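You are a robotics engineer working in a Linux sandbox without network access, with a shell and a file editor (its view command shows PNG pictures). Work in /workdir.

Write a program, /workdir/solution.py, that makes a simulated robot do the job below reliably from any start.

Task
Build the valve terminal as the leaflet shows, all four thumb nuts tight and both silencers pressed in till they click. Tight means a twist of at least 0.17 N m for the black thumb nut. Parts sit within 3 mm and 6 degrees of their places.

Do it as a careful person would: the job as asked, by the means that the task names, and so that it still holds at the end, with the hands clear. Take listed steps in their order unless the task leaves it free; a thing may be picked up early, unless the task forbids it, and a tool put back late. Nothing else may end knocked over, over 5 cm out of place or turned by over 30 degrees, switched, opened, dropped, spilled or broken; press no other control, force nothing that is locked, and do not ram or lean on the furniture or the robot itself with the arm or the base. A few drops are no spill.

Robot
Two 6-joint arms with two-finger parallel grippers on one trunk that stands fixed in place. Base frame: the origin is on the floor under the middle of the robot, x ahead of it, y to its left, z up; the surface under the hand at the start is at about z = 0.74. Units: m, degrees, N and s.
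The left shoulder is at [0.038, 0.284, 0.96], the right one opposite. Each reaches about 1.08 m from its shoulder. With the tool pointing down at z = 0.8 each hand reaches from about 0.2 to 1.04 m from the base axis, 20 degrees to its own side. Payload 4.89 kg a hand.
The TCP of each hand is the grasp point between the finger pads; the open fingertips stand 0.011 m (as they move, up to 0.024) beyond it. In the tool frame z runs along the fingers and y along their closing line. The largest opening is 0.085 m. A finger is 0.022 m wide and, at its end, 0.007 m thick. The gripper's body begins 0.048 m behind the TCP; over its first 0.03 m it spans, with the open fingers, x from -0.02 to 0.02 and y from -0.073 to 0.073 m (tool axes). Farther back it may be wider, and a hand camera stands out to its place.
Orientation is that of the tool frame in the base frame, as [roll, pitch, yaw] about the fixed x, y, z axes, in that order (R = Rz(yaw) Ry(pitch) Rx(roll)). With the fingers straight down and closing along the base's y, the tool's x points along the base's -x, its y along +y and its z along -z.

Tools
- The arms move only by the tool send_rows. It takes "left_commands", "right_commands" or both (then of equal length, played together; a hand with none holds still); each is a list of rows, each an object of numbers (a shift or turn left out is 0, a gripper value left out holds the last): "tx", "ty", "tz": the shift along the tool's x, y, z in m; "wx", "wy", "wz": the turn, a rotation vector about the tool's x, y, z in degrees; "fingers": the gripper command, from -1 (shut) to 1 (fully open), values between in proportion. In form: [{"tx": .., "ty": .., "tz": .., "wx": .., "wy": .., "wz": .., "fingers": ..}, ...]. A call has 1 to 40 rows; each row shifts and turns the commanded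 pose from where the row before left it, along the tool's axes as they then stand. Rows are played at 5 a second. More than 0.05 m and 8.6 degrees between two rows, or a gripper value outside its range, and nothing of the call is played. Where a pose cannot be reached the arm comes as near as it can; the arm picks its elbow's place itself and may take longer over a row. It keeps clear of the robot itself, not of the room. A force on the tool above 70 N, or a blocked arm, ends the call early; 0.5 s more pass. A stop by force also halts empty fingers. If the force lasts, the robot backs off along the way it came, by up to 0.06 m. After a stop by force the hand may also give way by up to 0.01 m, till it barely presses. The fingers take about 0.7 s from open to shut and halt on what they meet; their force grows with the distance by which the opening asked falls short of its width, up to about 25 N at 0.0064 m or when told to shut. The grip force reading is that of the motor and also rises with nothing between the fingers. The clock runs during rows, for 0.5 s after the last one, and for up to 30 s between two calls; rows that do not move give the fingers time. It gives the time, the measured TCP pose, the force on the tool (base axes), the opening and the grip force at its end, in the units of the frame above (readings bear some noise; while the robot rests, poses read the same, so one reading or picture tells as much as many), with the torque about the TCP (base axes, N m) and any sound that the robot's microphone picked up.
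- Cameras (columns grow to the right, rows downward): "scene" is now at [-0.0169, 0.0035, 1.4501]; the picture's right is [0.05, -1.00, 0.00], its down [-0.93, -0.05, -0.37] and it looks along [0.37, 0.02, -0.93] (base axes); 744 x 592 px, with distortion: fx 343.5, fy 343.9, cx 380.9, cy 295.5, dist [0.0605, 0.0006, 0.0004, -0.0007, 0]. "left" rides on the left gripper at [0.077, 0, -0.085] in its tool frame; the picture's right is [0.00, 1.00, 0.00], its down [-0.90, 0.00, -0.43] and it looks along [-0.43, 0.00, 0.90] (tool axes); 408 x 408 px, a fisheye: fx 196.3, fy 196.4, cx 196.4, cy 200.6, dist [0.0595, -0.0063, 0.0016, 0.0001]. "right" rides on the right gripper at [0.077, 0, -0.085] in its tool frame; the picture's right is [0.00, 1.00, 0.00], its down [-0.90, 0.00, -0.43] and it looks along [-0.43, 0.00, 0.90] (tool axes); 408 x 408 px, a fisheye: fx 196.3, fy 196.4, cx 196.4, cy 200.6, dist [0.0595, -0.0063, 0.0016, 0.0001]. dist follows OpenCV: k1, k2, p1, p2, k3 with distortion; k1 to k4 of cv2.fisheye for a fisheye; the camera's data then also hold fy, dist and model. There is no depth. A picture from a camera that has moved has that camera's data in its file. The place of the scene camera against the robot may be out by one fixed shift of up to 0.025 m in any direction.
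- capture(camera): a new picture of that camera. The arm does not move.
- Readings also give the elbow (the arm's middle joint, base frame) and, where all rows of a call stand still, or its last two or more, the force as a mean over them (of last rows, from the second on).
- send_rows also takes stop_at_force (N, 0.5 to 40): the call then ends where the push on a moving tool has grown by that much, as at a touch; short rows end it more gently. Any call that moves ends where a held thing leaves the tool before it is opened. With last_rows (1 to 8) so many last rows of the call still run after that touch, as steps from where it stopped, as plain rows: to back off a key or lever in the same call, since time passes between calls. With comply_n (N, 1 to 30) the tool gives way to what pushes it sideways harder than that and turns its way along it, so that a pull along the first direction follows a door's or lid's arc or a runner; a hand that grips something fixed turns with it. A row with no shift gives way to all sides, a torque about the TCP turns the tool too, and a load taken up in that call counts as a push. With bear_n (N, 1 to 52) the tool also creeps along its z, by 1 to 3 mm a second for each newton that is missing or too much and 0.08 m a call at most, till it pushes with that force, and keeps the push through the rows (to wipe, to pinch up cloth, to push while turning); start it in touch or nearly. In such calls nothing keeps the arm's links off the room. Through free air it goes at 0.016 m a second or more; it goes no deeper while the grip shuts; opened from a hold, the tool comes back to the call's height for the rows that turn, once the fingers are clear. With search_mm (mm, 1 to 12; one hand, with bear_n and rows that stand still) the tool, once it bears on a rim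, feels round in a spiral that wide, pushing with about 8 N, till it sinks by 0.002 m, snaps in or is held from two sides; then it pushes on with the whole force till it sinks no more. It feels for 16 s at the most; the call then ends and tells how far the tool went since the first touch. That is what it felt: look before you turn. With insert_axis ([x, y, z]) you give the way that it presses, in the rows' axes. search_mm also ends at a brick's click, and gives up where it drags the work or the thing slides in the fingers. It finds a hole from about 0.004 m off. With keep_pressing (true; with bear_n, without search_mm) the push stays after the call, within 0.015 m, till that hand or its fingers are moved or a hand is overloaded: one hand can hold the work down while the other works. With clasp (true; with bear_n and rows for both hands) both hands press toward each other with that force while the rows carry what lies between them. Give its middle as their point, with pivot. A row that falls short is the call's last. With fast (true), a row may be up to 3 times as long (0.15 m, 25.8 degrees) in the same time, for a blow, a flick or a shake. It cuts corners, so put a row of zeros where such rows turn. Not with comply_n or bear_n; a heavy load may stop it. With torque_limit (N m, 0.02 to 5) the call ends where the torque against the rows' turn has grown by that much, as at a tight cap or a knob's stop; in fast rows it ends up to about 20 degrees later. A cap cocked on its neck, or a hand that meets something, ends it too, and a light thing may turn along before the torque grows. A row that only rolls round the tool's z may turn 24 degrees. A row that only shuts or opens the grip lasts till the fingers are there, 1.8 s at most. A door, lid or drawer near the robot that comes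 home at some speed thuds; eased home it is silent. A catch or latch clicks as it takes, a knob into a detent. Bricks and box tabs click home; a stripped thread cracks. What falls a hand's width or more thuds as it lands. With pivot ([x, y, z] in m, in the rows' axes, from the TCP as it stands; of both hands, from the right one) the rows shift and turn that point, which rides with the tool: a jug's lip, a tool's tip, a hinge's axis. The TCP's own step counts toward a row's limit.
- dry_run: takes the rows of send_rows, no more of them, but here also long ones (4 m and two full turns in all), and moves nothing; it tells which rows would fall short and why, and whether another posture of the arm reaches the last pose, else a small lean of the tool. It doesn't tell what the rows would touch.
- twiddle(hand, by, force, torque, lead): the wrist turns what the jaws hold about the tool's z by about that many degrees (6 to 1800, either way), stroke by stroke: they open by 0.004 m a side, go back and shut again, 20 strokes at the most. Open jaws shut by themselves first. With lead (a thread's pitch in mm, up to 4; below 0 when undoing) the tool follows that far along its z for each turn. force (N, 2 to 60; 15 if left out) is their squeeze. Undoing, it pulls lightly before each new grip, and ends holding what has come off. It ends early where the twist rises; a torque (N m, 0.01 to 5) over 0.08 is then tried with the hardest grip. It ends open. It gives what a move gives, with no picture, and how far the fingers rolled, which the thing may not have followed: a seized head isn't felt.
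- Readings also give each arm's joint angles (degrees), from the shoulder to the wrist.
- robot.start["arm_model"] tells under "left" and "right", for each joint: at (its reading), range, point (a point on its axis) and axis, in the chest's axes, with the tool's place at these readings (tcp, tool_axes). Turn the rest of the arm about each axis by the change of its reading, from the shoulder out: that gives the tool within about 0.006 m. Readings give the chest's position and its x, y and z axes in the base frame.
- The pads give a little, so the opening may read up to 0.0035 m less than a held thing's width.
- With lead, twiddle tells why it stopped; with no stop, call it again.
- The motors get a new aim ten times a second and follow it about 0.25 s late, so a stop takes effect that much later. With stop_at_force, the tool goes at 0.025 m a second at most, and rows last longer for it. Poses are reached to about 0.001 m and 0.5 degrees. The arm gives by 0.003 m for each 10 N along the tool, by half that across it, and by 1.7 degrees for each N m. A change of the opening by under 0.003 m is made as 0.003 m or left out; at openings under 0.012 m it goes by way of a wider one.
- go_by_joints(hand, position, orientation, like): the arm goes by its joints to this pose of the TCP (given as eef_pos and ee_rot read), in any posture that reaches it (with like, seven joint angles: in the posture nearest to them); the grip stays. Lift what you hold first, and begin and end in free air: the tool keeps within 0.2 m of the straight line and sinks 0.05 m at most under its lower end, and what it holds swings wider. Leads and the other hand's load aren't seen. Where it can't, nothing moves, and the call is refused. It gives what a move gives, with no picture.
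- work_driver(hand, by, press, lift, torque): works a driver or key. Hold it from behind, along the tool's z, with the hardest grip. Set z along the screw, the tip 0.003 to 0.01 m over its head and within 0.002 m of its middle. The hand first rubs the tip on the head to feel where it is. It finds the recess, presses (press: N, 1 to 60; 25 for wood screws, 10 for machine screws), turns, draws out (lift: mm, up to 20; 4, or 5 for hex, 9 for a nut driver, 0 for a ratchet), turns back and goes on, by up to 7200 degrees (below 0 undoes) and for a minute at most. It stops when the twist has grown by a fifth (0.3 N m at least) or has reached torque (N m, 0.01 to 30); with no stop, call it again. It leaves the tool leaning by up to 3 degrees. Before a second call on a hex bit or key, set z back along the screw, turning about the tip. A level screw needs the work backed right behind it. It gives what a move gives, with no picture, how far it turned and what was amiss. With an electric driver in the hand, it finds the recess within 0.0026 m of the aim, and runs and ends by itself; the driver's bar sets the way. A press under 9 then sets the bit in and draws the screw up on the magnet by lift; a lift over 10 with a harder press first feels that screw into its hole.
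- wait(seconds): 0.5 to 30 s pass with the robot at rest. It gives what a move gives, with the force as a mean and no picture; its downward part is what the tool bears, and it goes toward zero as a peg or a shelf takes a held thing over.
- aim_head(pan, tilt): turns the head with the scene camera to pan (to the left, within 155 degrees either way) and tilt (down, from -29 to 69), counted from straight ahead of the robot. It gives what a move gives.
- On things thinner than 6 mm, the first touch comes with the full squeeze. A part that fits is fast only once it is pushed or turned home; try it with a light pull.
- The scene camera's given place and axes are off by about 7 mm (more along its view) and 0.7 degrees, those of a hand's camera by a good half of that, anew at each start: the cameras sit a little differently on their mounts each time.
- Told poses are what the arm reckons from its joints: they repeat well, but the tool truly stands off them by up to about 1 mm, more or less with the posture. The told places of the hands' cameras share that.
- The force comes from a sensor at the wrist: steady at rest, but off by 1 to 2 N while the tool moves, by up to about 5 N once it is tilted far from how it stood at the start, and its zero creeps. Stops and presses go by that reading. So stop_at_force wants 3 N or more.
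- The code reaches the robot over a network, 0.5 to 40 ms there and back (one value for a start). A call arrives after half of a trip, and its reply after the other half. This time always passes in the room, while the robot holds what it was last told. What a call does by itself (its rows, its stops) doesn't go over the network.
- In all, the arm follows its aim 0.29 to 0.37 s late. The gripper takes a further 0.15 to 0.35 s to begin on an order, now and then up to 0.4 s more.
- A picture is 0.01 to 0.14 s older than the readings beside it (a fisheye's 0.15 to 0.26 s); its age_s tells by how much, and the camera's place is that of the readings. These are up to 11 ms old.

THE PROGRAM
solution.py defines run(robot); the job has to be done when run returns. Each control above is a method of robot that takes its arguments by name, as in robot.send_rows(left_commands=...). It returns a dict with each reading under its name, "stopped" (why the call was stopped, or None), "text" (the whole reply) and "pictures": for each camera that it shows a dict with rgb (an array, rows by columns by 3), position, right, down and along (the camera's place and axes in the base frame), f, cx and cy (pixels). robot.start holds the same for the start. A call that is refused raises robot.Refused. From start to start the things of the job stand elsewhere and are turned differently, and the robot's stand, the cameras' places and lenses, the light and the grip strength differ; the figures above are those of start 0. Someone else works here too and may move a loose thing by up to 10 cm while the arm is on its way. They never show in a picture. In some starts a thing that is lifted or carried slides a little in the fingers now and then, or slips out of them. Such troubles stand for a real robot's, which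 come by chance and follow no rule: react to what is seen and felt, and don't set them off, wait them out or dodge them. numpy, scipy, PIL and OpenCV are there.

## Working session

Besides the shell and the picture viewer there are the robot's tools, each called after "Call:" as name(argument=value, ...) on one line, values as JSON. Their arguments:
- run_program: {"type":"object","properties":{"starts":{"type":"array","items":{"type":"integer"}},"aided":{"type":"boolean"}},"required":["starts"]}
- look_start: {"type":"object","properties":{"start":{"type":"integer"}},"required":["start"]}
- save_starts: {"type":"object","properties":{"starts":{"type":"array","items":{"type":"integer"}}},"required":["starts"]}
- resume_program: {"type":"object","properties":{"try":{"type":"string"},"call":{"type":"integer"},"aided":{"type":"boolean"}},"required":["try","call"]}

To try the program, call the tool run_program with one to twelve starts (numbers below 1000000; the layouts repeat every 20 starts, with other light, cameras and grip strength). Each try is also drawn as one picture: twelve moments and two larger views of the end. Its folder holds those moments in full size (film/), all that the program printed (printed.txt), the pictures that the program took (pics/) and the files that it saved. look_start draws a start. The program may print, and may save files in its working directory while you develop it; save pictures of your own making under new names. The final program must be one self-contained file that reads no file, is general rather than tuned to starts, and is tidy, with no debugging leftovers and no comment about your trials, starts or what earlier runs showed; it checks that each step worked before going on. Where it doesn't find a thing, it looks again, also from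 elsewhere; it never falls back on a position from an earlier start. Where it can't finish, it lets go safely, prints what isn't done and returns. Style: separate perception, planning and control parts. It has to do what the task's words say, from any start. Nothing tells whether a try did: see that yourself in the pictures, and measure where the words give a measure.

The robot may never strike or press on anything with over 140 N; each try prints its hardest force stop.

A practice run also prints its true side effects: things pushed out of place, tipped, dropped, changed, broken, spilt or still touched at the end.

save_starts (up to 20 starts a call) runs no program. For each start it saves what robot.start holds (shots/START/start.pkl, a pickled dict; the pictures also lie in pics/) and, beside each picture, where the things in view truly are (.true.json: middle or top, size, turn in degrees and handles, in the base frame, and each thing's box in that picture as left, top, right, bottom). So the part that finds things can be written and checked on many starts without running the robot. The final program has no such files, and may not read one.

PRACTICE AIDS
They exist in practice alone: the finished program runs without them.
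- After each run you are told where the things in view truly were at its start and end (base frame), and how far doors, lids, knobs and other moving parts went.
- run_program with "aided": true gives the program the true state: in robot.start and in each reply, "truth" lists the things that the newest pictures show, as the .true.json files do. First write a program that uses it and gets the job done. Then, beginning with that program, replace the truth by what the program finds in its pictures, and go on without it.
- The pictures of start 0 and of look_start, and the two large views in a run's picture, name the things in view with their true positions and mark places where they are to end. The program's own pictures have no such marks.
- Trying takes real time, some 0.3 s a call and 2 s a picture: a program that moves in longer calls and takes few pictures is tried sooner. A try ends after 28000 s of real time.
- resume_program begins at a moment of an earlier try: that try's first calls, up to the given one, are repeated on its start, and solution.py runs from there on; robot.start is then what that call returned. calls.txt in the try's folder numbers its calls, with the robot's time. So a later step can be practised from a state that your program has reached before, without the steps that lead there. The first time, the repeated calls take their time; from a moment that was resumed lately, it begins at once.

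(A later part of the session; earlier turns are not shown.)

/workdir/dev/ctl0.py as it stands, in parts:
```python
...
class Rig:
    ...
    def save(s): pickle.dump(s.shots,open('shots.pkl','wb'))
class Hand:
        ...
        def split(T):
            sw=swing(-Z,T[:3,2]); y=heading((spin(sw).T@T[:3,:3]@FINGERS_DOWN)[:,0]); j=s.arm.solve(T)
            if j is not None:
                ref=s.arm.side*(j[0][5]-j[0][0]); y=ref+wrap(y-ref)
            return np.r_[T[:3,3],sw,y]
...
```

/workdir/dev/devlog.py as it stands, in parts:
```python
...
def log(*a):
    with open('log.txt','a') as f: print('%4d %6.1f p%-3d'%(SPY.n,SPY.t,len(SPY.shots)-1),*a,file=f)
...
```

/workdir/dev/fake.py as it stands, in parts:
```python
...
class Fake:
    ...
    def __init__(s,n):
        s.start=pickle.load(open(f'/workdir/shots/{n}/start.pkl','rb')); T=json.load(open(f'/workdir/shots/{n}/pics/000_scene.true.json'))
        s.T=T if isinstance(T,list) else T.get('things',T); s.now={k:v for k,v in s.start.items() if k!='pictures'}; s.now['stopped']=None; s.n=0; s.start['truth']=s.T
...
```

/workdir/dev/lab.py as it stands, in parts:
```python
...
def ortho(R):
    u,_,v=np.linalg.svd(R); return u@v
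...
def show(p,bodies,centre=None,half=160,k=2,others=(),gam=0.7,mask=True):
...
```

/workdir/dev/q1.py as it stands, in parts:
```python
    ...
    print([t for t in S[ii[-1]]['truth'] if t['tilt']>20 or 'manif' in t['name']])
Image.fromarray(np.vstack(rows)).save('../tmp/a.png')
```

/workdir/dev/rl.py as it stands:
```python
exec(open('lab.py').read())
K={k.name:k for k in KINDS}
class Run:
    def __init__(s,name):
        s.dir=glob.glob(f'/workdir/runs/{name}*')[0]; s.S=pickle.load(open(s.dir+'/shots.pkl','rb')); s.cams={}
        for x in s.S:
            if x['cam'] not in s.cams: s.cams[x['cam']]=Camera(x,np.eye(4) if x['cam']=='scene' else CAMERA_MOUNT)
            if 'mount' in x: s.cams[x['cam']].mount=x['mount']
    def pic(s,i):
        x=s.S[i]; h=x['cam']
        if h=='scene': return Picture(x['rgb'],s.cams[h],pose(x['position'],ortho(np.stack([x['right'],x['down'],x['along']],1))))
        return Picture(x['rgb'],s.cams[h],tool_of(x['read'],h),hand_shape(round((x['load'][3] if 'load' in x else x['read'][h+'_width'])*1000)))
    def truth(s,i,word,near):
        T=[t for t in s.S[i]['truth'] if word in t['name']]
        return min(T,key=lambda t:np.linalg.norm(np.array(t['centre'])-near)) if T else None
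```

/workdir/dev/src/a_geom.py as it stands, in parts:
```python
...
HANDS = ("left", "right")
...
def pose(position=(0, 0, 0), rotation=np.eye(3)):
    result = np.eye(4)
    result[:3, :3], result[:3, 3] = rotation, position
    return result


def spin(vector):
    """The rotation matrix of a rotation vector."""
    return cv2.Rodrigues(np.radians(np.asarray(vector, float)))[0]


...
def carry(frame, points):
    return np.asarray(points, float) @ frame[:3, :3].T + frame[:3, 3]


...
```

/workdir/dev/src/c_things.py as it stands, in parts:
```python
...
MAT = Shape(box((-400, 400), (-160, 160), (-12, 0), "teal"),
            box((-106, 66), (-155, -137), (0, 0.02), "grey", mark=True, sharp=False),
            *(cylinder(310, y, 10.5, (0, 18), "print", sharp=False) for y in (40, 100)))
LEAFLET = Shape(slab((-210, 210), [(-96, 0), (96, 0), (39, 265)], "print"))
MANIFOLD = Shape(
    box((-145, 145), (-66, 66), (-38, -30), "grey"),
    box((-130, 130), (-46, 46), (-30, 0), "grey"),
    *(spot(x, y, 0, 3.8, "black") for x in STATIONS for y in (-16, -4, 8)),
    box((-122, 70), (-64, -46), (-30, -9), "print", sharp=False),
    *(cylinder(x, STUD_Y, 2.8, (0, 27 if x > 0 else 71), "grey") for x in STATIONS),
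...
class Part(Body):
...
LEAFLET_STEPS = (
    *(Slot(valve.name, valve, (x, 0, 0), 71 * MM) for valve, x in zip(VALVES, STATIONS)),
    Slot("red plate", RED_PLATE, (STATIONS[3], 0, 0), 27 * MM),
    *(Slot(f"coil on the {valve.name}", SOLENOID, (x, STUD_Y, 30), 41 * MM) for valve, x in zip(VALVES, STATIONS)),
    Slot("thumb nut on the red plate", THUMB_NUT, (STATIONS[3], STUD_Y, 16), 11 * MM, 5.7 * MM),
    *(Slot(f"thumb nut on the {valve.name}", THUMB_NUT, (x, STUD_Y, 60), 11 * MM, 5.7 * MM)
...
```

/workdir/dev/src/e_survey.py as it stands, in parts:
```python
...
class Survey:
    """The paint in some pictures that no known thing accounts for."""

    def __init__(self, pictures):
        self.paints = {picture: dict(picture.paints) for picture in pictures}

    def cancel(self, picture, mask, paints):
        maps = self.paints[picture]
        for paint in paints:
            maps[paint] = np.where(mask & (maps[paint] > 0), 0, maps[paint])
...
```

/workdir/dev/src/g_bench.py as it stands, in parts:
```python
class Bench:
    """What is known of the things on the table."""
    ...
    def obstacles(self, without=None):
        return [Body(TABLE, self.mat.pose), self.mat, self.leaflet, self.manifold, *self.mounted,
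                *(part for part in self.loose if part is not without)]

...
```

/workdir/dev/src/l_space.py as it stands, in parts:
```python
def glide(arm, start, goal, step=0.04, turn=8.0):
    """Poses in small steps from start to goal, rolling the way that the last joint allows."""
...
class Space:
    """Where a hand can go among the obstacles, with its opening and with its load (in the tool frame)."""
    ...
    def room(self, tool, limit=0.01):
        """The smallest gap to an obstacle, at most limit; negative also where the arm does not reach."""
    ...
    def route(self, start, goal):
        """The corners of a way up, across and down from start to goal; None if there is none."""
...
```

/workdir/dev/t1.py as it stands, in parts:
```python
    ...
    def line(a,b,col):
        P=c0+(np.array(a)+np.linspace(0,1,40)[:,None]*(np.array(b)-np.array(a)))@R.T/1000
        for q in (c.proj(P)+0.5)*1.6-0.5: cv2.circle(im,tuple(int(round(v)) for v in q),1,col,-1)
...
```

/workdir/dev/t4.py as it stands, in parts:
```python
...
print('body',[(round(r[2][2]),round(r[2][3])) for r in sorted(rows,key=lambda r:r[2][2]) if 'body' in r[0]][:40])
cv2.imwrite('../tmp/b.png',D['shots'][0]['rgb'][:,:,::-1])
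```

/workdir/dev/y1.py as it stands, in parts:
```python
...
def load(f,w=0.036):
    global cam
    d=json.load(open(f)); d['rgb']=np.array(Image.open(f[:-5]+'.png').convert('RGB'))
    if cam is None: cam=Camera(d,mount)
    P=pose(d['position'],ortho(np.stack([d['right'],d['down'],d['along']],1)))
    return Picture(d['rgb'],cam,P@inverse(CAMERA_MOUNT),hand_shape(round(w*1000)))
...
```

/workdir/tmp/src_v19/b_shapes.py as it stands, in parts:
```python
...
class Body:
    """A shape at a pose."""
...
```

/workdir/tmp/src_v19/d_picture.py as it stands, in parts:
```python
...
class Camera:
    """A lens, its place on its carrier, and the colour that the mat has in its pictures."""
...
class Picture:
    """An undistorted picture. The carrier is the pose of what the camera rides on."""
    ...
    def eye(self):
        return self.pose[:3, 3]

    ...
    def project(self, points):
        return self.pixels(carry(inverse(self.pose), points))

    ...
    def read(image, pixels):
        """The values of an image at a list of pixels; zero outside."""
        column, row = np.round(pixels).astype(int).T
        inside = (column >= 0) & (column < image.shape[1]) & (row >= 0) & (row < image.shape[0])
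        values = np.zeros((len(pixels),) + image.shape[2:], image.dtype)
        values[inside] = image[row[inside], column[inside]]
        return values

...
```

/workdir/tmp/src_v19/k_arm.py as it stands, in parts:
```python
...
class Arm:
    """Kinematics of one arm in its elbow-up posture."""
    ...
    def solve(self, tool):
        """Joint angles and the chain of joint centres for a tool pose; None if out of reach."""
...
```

```bash
cd /workdir/runs; grep -n "== silencer 1" 025_start27/log.txt | head -1; awk '/== silencer 1/{f=1} f' 025_start27/log.txt | head -70 | cut -c1-230
```

```text
491:1870 3254.3 p235 == silencer 1   cpu 717
1870 3254.3 p235 == silencer 1   cpu 717
1878 3262.5 p237   update 2 pics, 2 loose
1878 3262.5 p237   examined left 2 silencer [ 0.324 -0.209  0.779] tilt 0 q 0.94 [err [-0.   0.4  0.3] yaw -144.4 tilt 0.0/0]
1882 3270.4 p237   plan left w 18/30 c 0.00 lean 0>0 final True [0.536 0.046 0.791]
1885 3273.0 p238   confirm True q 0.98 silencer [ 0.324 -0.209  0.78 ] tilt 0 q 0.94 [err [-0.   0.3  0.5] yaw -144.3 tilt 0.0/0]
1890 3282.7 p238   took w 0.0175 f 37.1
1894 3287.8 p238 DROP silencer 1 [ 88.  12. 122.]
1895 3289.1 p238       ! send_rows ['heard: thud']
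1895 3289.1 p238 SETBACK the silencer slipped out of the fingers
1897 3293.2 p238 == silencer 1   cpu 722
1897 3293.2 p238 search_near [0.519 0.026 0.94 ]
1909 3305.8 p241   track 0.53 d [-1.3 -0.3] -0.06
1909 3305.8 p241   update 3 pics, 1 loose
1909 3305.8 p241 search_near [ 0.465 -0.006  0.789]
1921 3319.4 p244   track 0.50 d [0.8 0.4] -0.16
1921 3319.4 p244   update 3 pics, 1 loose
1921 3319.4 p244 search_near [ 0.416 -0.024  0.789]
1933 3334.4 p247   track 0.50 d [-0.2 -0.4] 0.01
1933 3334.4 p247   update 3 pics, 1 loose
1933 3334.4 p247 search_near [ 0.367 -0.041  0.789]
1945 3348.6 p250   track 0.50 d [-0.2 -0.2] -0.02
1945 3348.6 p250   update 3 pics, 1 loose
1945 3348.6 p250 sweep 1
2029 3436.7 p268 furniture mat [ 0.45  -0.036] -93.4 leaflet [ 0.79  -0.083] -99.5
2029 3436.7 p268   update 18 pics, 3 loose
                    silencer [0.948 0.455 0.747] tilt 90 q 0.40 [err [428.2 429.4 -69.6] yaw 67.4 tilt 90.0/0]
                    silencer [ 0.24  -0.552  0.739] tilt 90 q 0.32 [err [-266.  -226.4  -40.2] yaw -85.6 tilt 90.0/0]
2039 3476.6 p270   update 2 pics, 3 loose
2039 3476.6 p270   examined right 2 silencer [ 0.506 -0.326  0.779] tilt 0 q 0.95 [err [ 0.2 -0.3  0.2] yaw -33.8 tilt 0.0/0]
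2043 3480.3 p270   plan right w 18/30 c 0.00 lean 0>0 final True [0.535 0.045 0.791]
2046 3482.8 p271   confirm True q 0.89 silencer [ 0.506 -0.326  0.779] tilt 0 q 0.95 [err [-0.  -0.2  0.2] yaw -33.8 tilt 0.0/0]
2051 3492.8 p271   took w 0.0178 f 36.6
2057 3499.8 p272   load d [0. 0. 0.] [0. 0. 0.] [err [-1.  -0.5 -0.2] yaw -33.4 tilt 0.1/0]
2057 3499.8 p272   track 0.58 d [-0.9 -0.5] 0.40
2061 3506.3 p273   load d [0. 0. 0.] [0. 0. 0.] [err [-0.4 -0.2 -0.5] yaw -33.9 tilt 0.1/0]
2061 3506.3 p273   track 0.54 d [ 2.1 -0.1] -0.00
2063 3510.4 p273     feel True short [-0.6 -0.3  2.2] F [0.3, -0.3, 0.6]
2065 3515.2 p273     feel False short [-0.2  0.1  0.4] F [0.1, -0.1, 0.2]
2066 3518.8 p273     feel True short [-0.3  0.4  4.4] F [0.4, 0.6, 0.9]
2070 3522.6 p274   track 0.52 d [-1.4  0.1] -0.09
2070 3522.6 p274 == silencer 1   cpu 811
2075 3527.3 p275   track 0.64 d [-0.8  0.3] 0.12
2077 3532.2 p275     feel True short [0.1 0.2 6.4] F [-0.4, 0.7, 0.5]
2078 3533.9 p275       ! send_rows ['heard: snap']
2078 3533.9 p275     bear 20 snaps 1 z 0.8720 F [-3.3, -2.5, 19.2]
2082 3539.2 p275 == silencer 2   cpu 811
2087 3550.1 p275       ! send_rows ['stopped in row 20 (left hand): the force on the tool passed its limit at 109 N (the readings are from after the stop); the commanded pose is now the m']
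2088 3550.8 p275       ! wait ['stopped (left hand): the force on the tool passed its limit at 70 N (the readings are from after the stop); the commanded pose is now the measured one']
2090 3552.9 p275 SETBACK the arm did not get where it was sent
2092 3557.0 p275 == silencer 2   cpu 812
2094 3558.8 p275       ! send_rows ['stopped in row 3 (left hand): the force on the tool passed its limit at 78 N (the readings are from after the stop); the commanded pose is now the mea']
2096 3560.9 p275 SETBACK the arm did not get where it was sent
2097 3561.9 p275 == silencer 2   cpu 813
2099 3563.6 p275       ! send_rows ['stopped in row 3 (left hand): the force on the tool passed its limit at 70 N (the readings are from after the stop); the commanded pose is now the mea']
2101 3565.7 p275 SETBACK the arm did not get where it was sent
2103 3567.9 p275     feel True short [  0.3   0.1 -48.6] F [-5.0, 0.2, 0.3]
2103 3567.9 p275 == silencer 2   cpu 814
2105 3569.5 p275       ! send_rows ['stopped in row 3 (left hand): the force on the tool passed its limit at 70 N (the readings are from after the stop); the commanded pose is now the mea']
2107 3571.6 p275 SETBACK the arm did not get where it was sent
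2109 3573.8 p275     feel True short [  0.5   0.3 -47.3] F [-4.9, -0.2, 2.1]
2109 3573.8 p275 == silencer 2   cpu 814
2111 3575.5 p275       ! send_rows ['stopped in row 2 (left hand): the force on the tool passed its limit at 70 N (the readings are from after the stop); the commanded pose is now the mea']
2113 3577.6 p275 SETBACK the arm did not get where it was sent
2115 3579.8 p275     feel True short [  0.1   0.2 -48.4] F [-0.9, 0.5, 0.2]
2115 3579.8 p275 == silencer 2   cpu 815
2117 3581.5 p275       ! send_rows ['stopped in row 3 (left hand): the force on the tool passed its limit at 78 N (the readings are from after the stop); the commanded pose is now the mea']
2119 3583.6 p275 SETBACK the arm did not get where it was sent
2121 3585.7 p275     feel True short [  0.4   0.  -46.5] F [-1.9, -0.6, 0.6]
2121 3585.7 p275 == silencer 2   cpu 816
2123 3587.0 p275       ! send_rows ['stopped in row 3 (left hand): the force on the tool passed its limit at 70 N (the readings are from after the stop); the commanded pose is now the mea']
```

```bash
cd /workdir/runs; sed -n 2080,2092p 025_start27/calls.txt | cut -c1-200; cd ../dev; cat > z1.py <<'EOF'
exec(open('rl.py').read())
r=Run('025_start27'); print(len(r.S))
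for i in (274,275): print({k:v for k,v in r.S[i]['read'].items() if 'pos' in k or 'rot' in k or 'joint' in k or 'elbow' in k})
r=Run('025_start33')
for i in range(17,23): print(r.S[i]['cam'],{k:v for k,v in r.S[i]['read'].items() if k.startswith(r.S[i]['cam']) and ('pos' in k or 'rot' in k or 'joint' in k)})
EOF
python z1.py; ls ../runs/025_start27 ../runs/025_start27/film
```

```text
2080 3536.4 s wait
2081 3537.7 s send_rows
2082 3539.2 s send_rows
2083 3539.7 s dry_run
2084 3544.2 s send_rows
2085 3545.3 s wait
2086 3545.6 s dry_run
2087 3550.1 s send_rows
2088 3550.8 s wait
2089 3551.8 s wait
2090 3552.9 s wait
2091 3553.9 s wait
2092 3557.0 s send_rows
276
{'left_eef_pos': [0.38, 0.3599, 1.4201], 'left_ee_rot': [180.0, 0.2, -179.7], 'left_joint angles': [-13.7, -10.2, 0.0, 53.9, 43.9, 89.9, -13.4], 'left_elbow': [-0.0111, 0.395, 1.378], 'right_eef_pos': [0.5357, 0.0453, 0.9149], 'right_ee_rot': [180.0, 0.1, -174.9], 'right_joint angles': [32.7, 28.3, 0.0, 88.5, 117.0, 90.0, 27.6], 'right_elbow': [0.2262, -0.3051, 1.3339], 'chest position': [0.0, 0.0, 0.96]}
{'left_eef_pos': [0.38, 0.36, 1.4201], 'left_ee_rot': [180.0, 0.2, -179.7], 'left_joint angles': [-13.7, -10.2, 0.0, 53.9, 43.9, 89.9, -13.4], 'left_elbow': [-0.0111, 0.395, 1.378], 'right_eef_pos': [0.5345, 0.0452, 0.9354], 'right_ee_rot': [179.9, 0.1, -150.0], 'right_joint angles': [32.8, 27.0, 0.0, 87.3, 114.5, 89.9, 2.8], 'right_elbow': [0.2179, -0.3101, 1.3389], 'chest position': [0.0, 0.0, 0.96]}
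left {'left_eef_pos': [0.6584, 0.0146, 0.9369], 'left_ee_rot': [-179.9, 0.0, 179.8], 'left_joint angles': [23.4, 34.5, 0.0, 75.1, 109.6, 89.9, 23.2]}
left {'left_eef_pos': [0.654, 0.2243, 0.9368], 'left_ee_rot': [-179.9, 0.0, 179.8], 'left_joint angles': [5.8, 22.1, 0.0, 94.4, 116.5, 89.9, 5.6]}
left {'left_eef_pos': [0.6498, 0.4345, 0.9367], 'left_ee_rot': [-179.8, 0.0, 179.8], 'left_joint angles': [-14.6, 17.7, 0.0, 100.6, 118.4, 89.8, -14.8]}
left {'left_eef_pos': [0.8699, 0.4393, 0.9367], 'left_ee_rot': [-179.8, 0.0, 179.8], 'left_joint angles': [-10.9, 47.4, 0.0, 52.7, 100.1, 89.8, -11.2]}
left {'left_eef_pos': [0.875, 0.2289, 0.9379], 'left_ee_rot': [-179.8, 0.0, -179.5], 'left_joint angles': [3.9, 52.2, 0.0, 43.7, 96.0, 89.8, 4.4]}
left {'left_eef_pos': [0.8716, 0.0506, 0.9375], 'left_ee_rot': [-180.0, 0.2, -149.8], 'left_joint angles': [15.9, 67.9, 0.0, 13.4, 81.4, 90.2, 46.1]}
../runs/025_start27:
calls.txt
dog.txt
film
film.png
log.txt
pics
printed.txt
shots.pkl
solution.py

../runs/025_start27/film:
00_0s.png
01_66s.png
02_175s.png
03_349s.png
04_665s.png
05_926s.png
06_1269s.png
07_1736s.png
08_2372s.png
09_2770s.png
10_3239s.png
11_3671s.png
```

View /workdir/runs/025_start27/film.png

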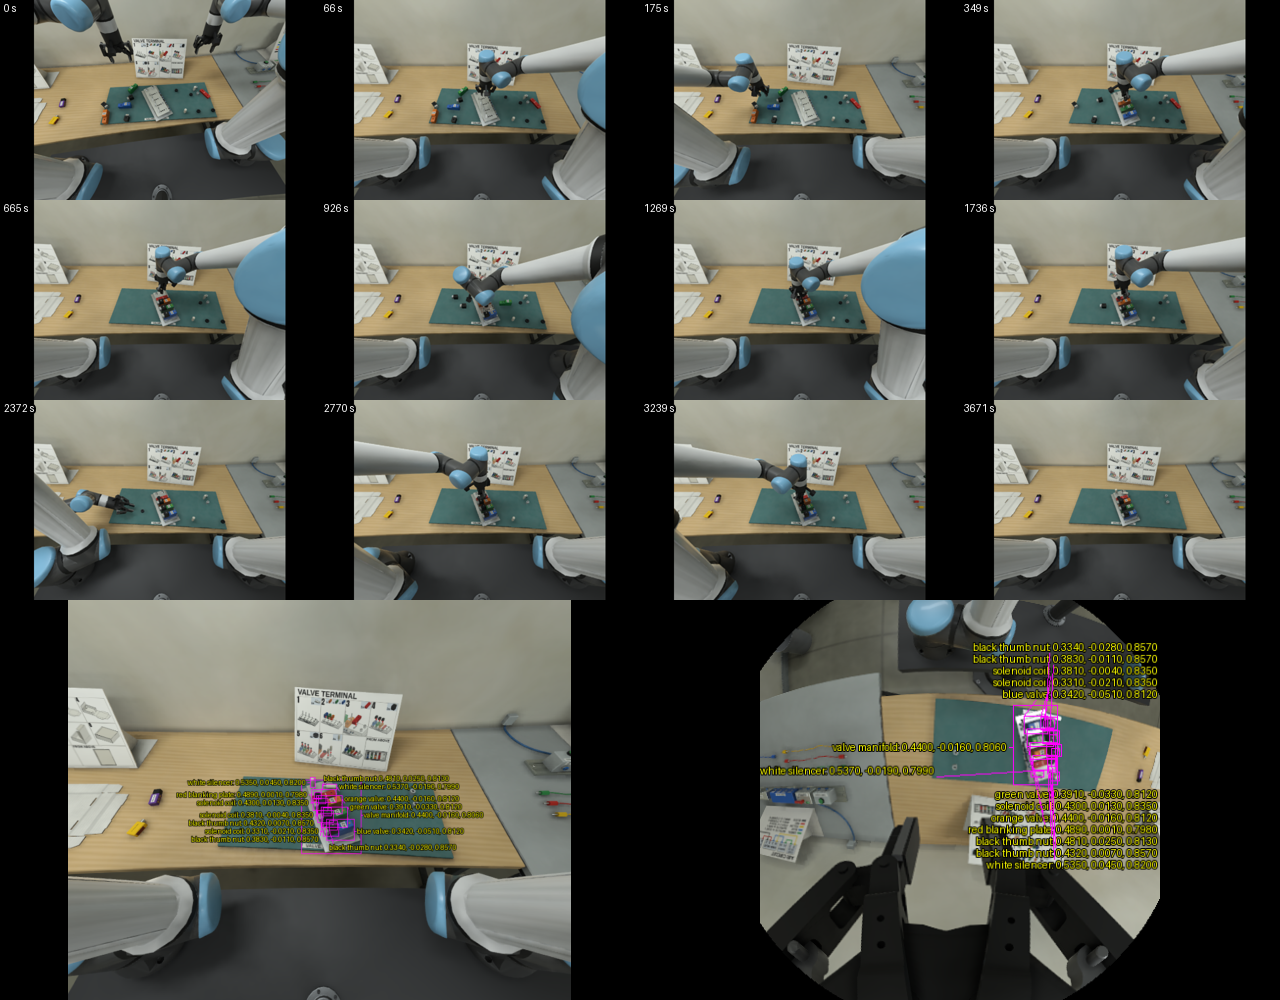

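```bash
cd /workdir/dev; ls ../shots | tr '\n' ' '; cat > z2.py <<'EOF'
exec(open('rl.py').read())
import json
from PIL import Image
ims=[]
for n in range(20):
    st=pickle.load(open(f'/workdir/shots/{n}/start.pkl','rb')); T=json.load(open(f'/workdir/shots/{n}/pics/000_scene.true.json')); T=T if isinstance(T,list) else T.get('things',T)
    x=st['pictures']['scene']; p=Picture(x['rgb'],Camera(x,np.eye(4)),pose(x['position'],ortho(np.stack([x['right'],x['down'],x['along']],1))))
    b=[t for t in T if 'board' in t['name']][0]; B=pose((*b['centre'][:2],0.74),spin(Z*b['yaw']))
    im=p.rgb.clip(0,255).astype('u1').copy()
    for y,c in ((-0.19,(0,255,0)),(0.3,(255,0,0)),(0.4,(255,0,255)),(0.5,(0,0,255)),(0.6,(0,200,200))):
        q=p.project(carry(B,[(-0.57,y,0),(0.57,y,0)])).astype(int); cv2.line(im,tuple(map(int,q[0])),tuple(map(int,q[1])),c,1)
    cv2.putText(im,str(n),(130,40),0,1,(255,0,0),2); ims.append(im[:330,110:650])
Image.fromarray(np.vstack([np.hstack(ims[i:i+3]) for i in range(0,9,3)]+[np.hstack(ims[9:12])])).save('../tmp/a.png')
Image.fromarray(np.vstack([np.hstack((ims+[ims[0]])[i:i+3]) for i in range(12,21,3)])).save('../tmp/b.png')
EOF
python z2.py
```

```text
0 1 10 11 12 13 14 15 16 17 18 19 2 3 4 5 6 7 8 9 
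```

View /workdir/tmp/a.png

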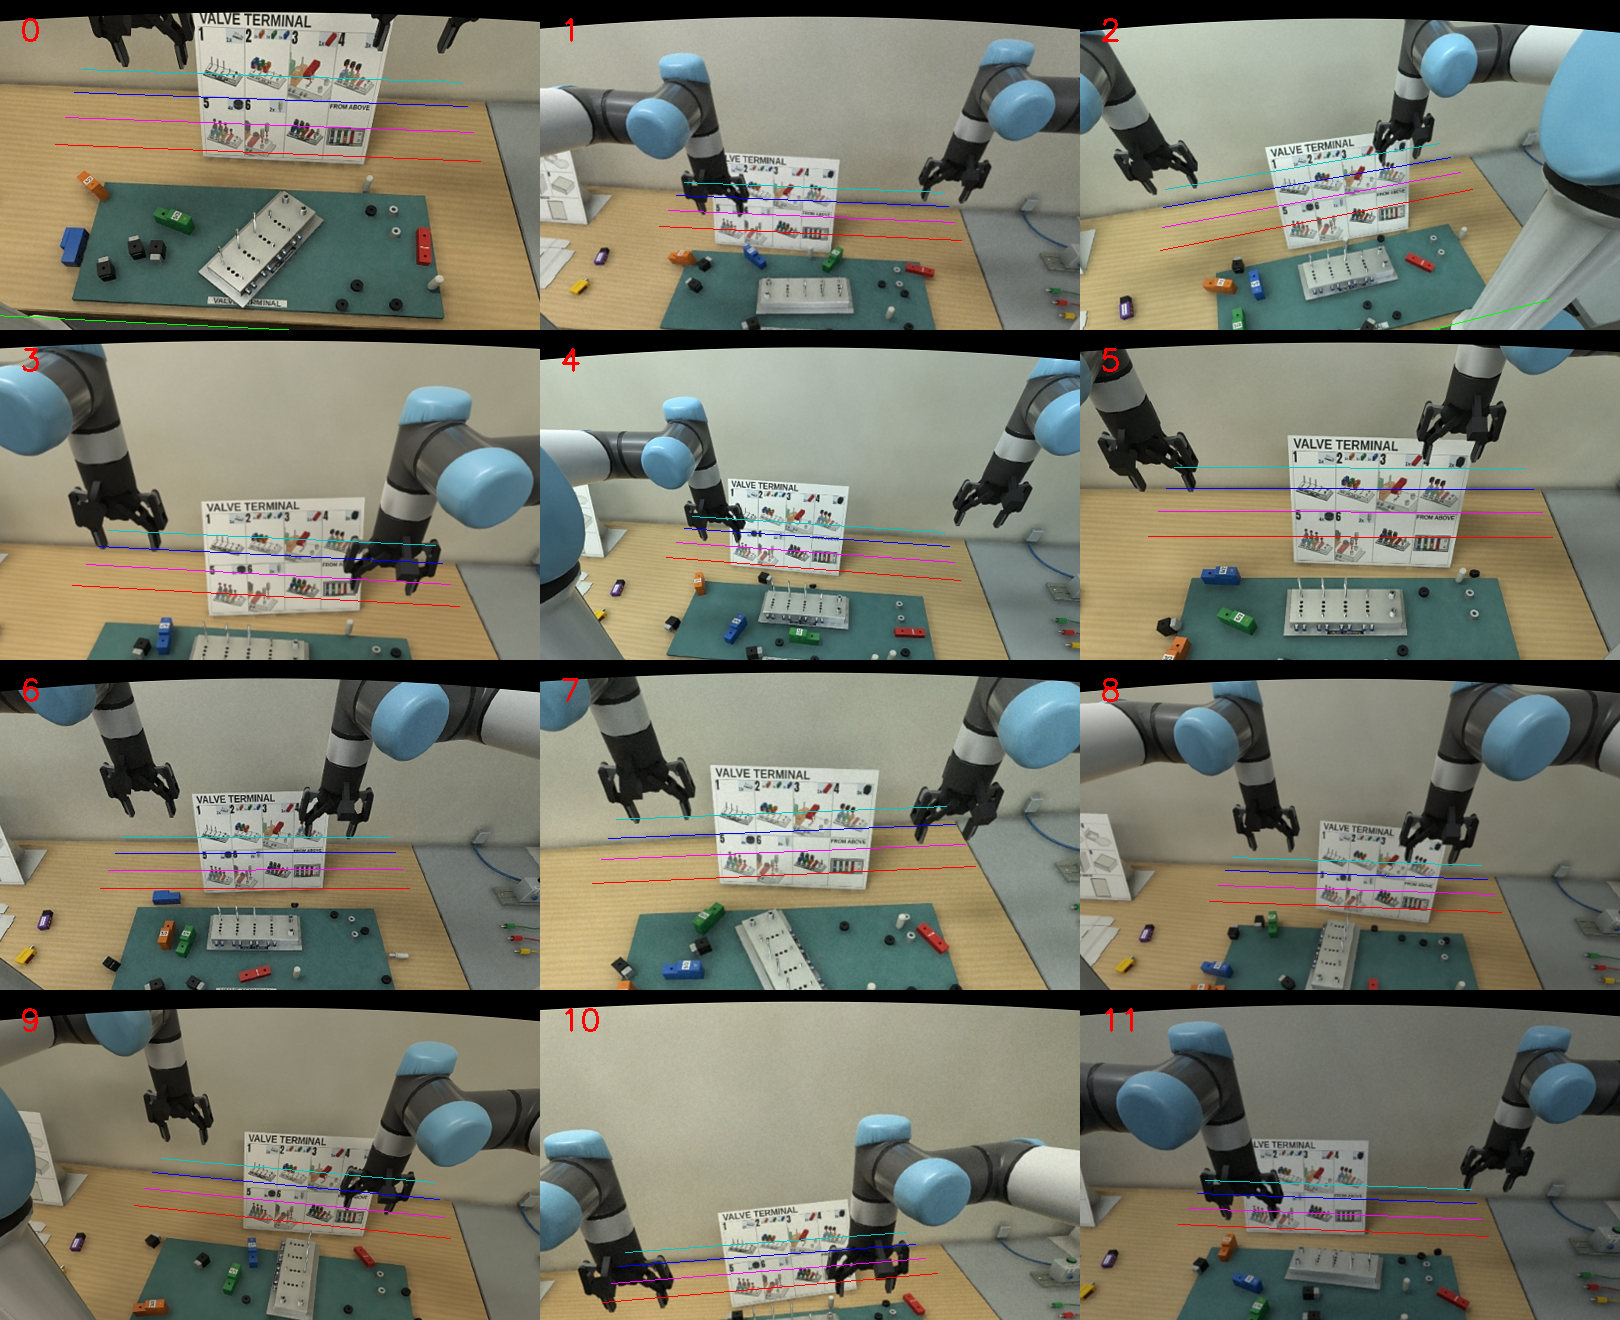

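```bash
cd /workdir/dev; cat >> rl.py <<'EOF'
SL={s.name:s for s in LEAFLET_STEPS}
def arms_from(n=0):
    st=pickle.load(open(f'/workdir/shots/{n%20}/start.pkl','rb')); return {h:Arm(st['arm_model'][h],np.array(st['chest position'])) for h in HANDS}
def updates(r): return [(i,u) for i,x in enumerate(r.S) for u in x.get('updates',[])]
def restore(r,u):
    b=Bench.__new__(Bench); b.mat=Body(MAT,u['B']); b.leaflet=Body(LEAFLET,u['L']); b.manifold=Body(MANIFOLD,u['M'])
    b.filled={SL[k]:v for k,v in u['filled'].items()}; b.loose=[Part(K[k].shape,T,K[k],q) for k,T,q in u['loose']]
    P=[]
    for i,m,t in zip(u['ids'],u['mounts'],u['teals']):
        c=r.cams[r.S[i]['cam']]; c.mount=m; c.teal=t; p=r.pic(i); p.id=i; P.append(p)
    return b,P,u['near'],[Part(K[k].shape,T,K[k]) for k,T in u['hints']]
EOF
cat > z1.py <<'EOF'
exec(open('rl.py').read())
r=Run('025_start33'); i,u=updates(r)[-1]; b,P,_,_=restore(r,u); A=arms_from(33)['left']; t=P[-1].carrier
s=Space(A,b.obstacles(),0.04); print(A.solve(t)[0], s.room(t,0.05))
for q in glide(A,t,A.park,step=0.02)[:8]: print(A.solve(q) and A.solve(q)[0], s.room(q,0.05))
print(s.route(t,A.park))
EOF
python z1.py; cd ../runs; awk '/DROP/{f=1} f' 025_start28/log.txt | head -24 | cut -c1-200;  awk '/DROP thumb/{f=1} f' 025_start21/log.txt | grep -v "feel\|track\|load d" | head -60 | cut -c1-200
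```

```text
[15.87  67.866 13.43  81.435 90.144 46.07 ] -1.0
[15.585 61.986 23.251 85.374 90.14  44.99 ] 0.05
[15.289 57.62  29.856 87.609 90.135 43.9  ] 0.05
[14.984 53.875 35.101 89.105 90.131 42.799] 0.05
[14.667 50.492 39.522 90.141 90.126 41.688] 0.05
[14.338 47.355 43.365 90.845 90.122 40.564] 0.05
[13.997 44.398 46.767 91.286 90.117 39.429] 0.05
[13.643 41.58  49.811 91.509 90.113 38.28 ] 0.05
[13.275 38.875 52.553 91.543 90.109 37.117] 0.05
None
 188  298.6 p35  DROP green valve [-75.   6. 117.]
 189  299.9 p35        ! send_rows ['heard: thud']
 189  299.9 p35  SETBACK the green valve slipped out of the fingers
 191  304.0 p35  == green valve   cpu 92
 191  304.0 p35  search_near [0.586 0.037 0.918]
 204  317.5 p38    track 0.63 d [-0.  -0.2] 0.01
 204  317.5 p38    update 3 pics, 12 loose
                    green valve [0.589 0.037 0.812] tilt 0 q 0.43 [err [ 0.2  0.2 -0.1] yaw 0.4 tilt 0.0/0]
 213  336.5 p40    update 2 pics, 12 loose
 221  347.1 p42    update 4 pics, 12 loose
 221  347.1 p42    examined left 4 green valve [0.589 0.037 0.812] tilt 0 q 0.59 [err [0.1 0.3 0. ] yaw 0.4 tilt 0.0/0]
 221  347.1 p42    NO PLAN
 221  347.1 p42    neighbour blue valve
 221  347.1 p42    NO PLAN
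 221  347.1 p42  SETBACK there is no way to take the green valve
 223  360.3 p42  == blue valve   cpu 119
 231  370.3 p44    update 2 pics, 13 loose
 231  370.3 p44    examined left 2 green valve [0.589 0.038 0.813] tilt 0 q 0.51 [err [0.2 0.6 0.7] yaw 0.4 tilt 0.0/0]
 231  370.3 p44    NO PLAN
 231  370.3 p44    neighbour None
 231  370.3 p44  SETBACK there is no way to take the green valve
 233  380.9 p44  == blue valve   cpu 129
 241  389.6 p46    update 2 pics, 13 loose
 241  389.6 p46    examined left 2 green valve [0.589 0.037 0.812] tilt 0 q 0.51 [err [-0.   0.3  0.4] yaw 0.4 tilt 0.0/0]
1184 1891.0 p186 DROP thumb nut on the red plate [-84. -19. 103.]
1185 1892.2 p186 SETBACK the thumb nut slipped out of the fingers
1187 1896.3 p186 == thumb nut on the red plate   cpu 412
1187 1896.3 p186 search_near [ 0.548 -0.032  0.912]
1199 1908.8 p189   update 3 pics, 6 loose
                    thumb nut [ 0.54  -0.023  0.799] tilt 27 q 0.25 [err [-9.2  4.3 -3.7] yaw 163.5 tilt 26.6/90]
1211 1943.7 p191   update 2 pics, 6 loose
1219 1961.2 p193   update 4 pics, 6 loose
1219 1961.2 p193   examined right 4 thumb nut [ 0.549 -0.027  0.802] tilt 91 q 0.45 [err [ 0.1  0.4 -0.8] yaw -0.9 tilt 90.5/90]
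1219 1961.2 p193   NO PLAN
1219 1961.2 p193   neighbour coil on the green valve
1223 1982.6 p193   plan right w 28/40 c 0.00 lean 0>0 final False [ 0.535 -0.157  0.752]
1226 1985.1 p194   confirm True q 0.29 coil [ 0.495 -0.006  0.833] tilt 0 q 1.00 [err [ 0.3  0.4 -1.7] yaw -0.8 tilt 0.0/0]
1231 1995.4 p194   took w 0.028 f 26.8
1237 2007.0 p194   set down
1237 2007.0 p194 == coil on the green valve   cpu 459
1245 2022.5 p196   update 2 pics, 7 loose
1253 2037.5 p198   update 4 pics, 7 loose
1253 2037.5 p198   examined right 4 thumb nut [ 0.549 -0.027  0.802] tilt 90 q 0.40 [err [ 0.3  0.2 -0.9] yaw -0.0 tilt 90.3/90]
1253 2037.5 p198   NO PLAN
1253 2037.5 p198   neighbour green valve
1257 2055.1 p198   plan right w 24/31 c 0.69 lean 0>0 final False [0.641 0.087 0.752]
1260 2057.3 p199   confirm True q 0.51 green valve [ 0.527 -0.003  0.811] tilt 0 q 1.00 [err [ 0.9  1.4 -1.3] yaw 1.1 tilt 0.0/0]
1265 2068.8 p199   took w 0.026 f 27.3
1271 2080.3 p199   set down
1271 2080.3 p199 == green valve   cpu 488
1279 2090.4 p201   update 2 pics, 8 loose
1287 2107.2 p203   update 4 pics, 8 loose
1287 2107.2 p203   examined right 4 thumb nut [ 0.549 -0.027  0.802] tilt 90 q 0.43 [err [ 0.3  0.4 -1.3] yaw -0.4 tilt 90.3/90]
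1291 2131.3 p203   plan right w 25/32 c 0.18 lean 15>15 final False [ 0.644 -0.04   0.765]
1294 2133.1 p204   confirm False q 0.04 thumb nut [ 0.549 -0.027  0.802] tilt 90 q 0.43 [err [ 0.3  0.4 -1.3] yaw -0.4 tilt 90.3/90]
1294 2133.1 p204 SETBACK the thumb nut has moved
1296 2137.6 p204 == green valve   cpu 516
1304 2154.6 p206   update 2 pics, 8 loose
1312 2171.6 p208   update 4 pics, 8 loose
1312 2171.6 p208   examined right 4 thumb nut [ 0.549 -0.027  0.802] tilt 90 q 0.55 [err [ 0.3  0.1 -1.5] yaw -0.7 tilt 90.3/90]
1316 2197.0 p208   plan right w 25/32 c 0.18 lean 15>15 final False [ 0.644 -0.04   0.765]
1319 2198.9 p209   confirm False q 0.01 thumb nut [ 0.549 -0.027  0.802] tilt 90 q 0.55 [err [ 0.3  0.1 -1.5] yaw -0.7 tilt 90.3/90]
1319 2198.9 p209 SETBACK the thumb nut has moved
1321 2203.3 p209 == green valve   cpu 553
1330 2217.5 p211   update 2 pics, 8 loose
1338 2236.2 p213   update 4 pics, 8 loose
1338 2236.2 p213   examined right 4 thumb nut [ 0.549 -0.027  0.802] tilt 89 q 0.56 [err [ 0.2  0.2 -1.4] yaw 0.5 tilt 89.3/90]
1342 2262.5 p213   plan right w 25/32 c 0.30 lean 15>15 final False [ 0.644 -0.04   0.764]
1345 2264.3 p214   confirm False q -0.02 thumb nut [ 0.549 -0.027  0.802] tilt 89 q 0.56 [err [ 0.2  0.2 -1.4] yaw 0.5 tilt 89.3/90]
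1345 2264.3 p214 SETBACK the thumb nut has moved
1347 2268.7 p214 == green valve   cpu 588
1355 2285.9 p216   update 2 pics, 8 loose
1363 2305.0 p218   update 4 pics, 8 loose
1363 2305.0 p218   examined right 4 thumb nut [ 0.549 -0.027  0.802] tilt 91 q 0.56 [err [ 0.4 -0.1 -1.4] yaw -1.0 tilt 90.6/90]
1367 2329.6 p218   plan right w 25/32 c 0.18 lean 15>15 final False [ 0.644 -0.04   0.765]
1370 2331.5 p219   confirm False q -0.00 thumb nut [ 0.549 -0.027  0.802] tilt 91 q 0.56 [err [ 0.4 -0.1 -1.4] yaw -1.0 tilt 90.6/90]
1370 2331.5 p219 SETBACK the thumb nut has moved
1372 2335.7 p219 == green valve   cpu 626
1380 2350.1 p221   update 2 pics, 8 loose
1388 2368.1 p223   update 4 pics, 8 loose
1388 2368.1 p223   examined right 4 thumb nut [ 0.549 -0.027  0.802] tilt 90 q 0.56 [err [ 0.3  0.1 -1.2] yaw -0.9 tilt 89.8/90]
1392 2384.7 p223   plan right w 25/37 c 0.45 lean 30>30 final False [ 0.644 -0.04   0.764]
1395 2386.7 p224   confirm False q -0.04 thumb nut [ 0.549 -0.027  0.802] tilt 90 q 0.56 [err [ 0.3  0.1 -1.2] yaw -0.9 tilt 89.8/90]
1395 2386.7 p224 SETBACK the thumb nut has moved
```

```bash
cd /workdir/dev; grep -n -A12 "DROP silencer" ../runs/025_start30/log.txt | head -30 | cut -c1-160; tail -5 ../runs/025_start30/log.txt | cut -c1-200; cat > z1.py <<'EOF'
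exec(open('rl.py').read())
from PIL import Image
ims=[]
for name,first,c in (('025_start27',239,(0.537,-0.019,0.799)),('025_start30',None,(0.705,-0.076,0.799))):
    r=Run(name)
    if first is None: first=int([l for l in open(r.dir+'/log.txt') if 'DROP silencer' in l][-1].split()[2][1:])+1
    ims.append(np.hstack([show(r.pic(i),[],np.array(c),half=60,k=3.3,gam=1,mask=False) for i in range(first,first+4)]))
Image.fromarray(np.vstack(ims)).save('../tmp/a.png')
EOF
python z1.py
```

```text
559:2174 3745.4 p279 DROP silencer 2 [ 98.  22. 122.]
560-2175 3746.7 p279 SETBACK the silencer slipped out of the fingers
561-2176 3747.7 p279 == silencer 2   cpu 785
562-2176 3747.7 p279 search_near [ 0.762 -0.151  0.941]
563-2189 3761.6 p282   track 0.53 d [ 0.9 -0.5] 0.04
564-2189 3761.6 p282   update 3 pics, 0 loose
565-2189 3761.6 p282 search_near [ 0.738 -0.079  0.789]
566-2202 3776.7 p285   track 0.64 d [-1.4 -0.4] -0.27
567-2202 3776.7 p285   update 3 pics, 0 loose
568-2202 3776.7 p285 search_near [ 0.737 -0.027  0.789]
569-2214 3791.3 p288   track 0.58 d [ 0.3 -0. ] 0.04
570-2214 3791.3 p288   update 3 pics, 0 loose
571-2214 3791.3 p288 search_near [0.736 0.025 0.789]
2498 4118.2 p345 == silencer 2   cpu 843
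2498 4118.2 p345 SETBACK no silencer can be found
2499 4119.2 p345 SETBACK the silencer 2 could not be fitted
2499 4119.2 p345 SETBACK there is no way to park the arm
2499 4119.2 p345 END real 5015 cpu 843 MB 664
```

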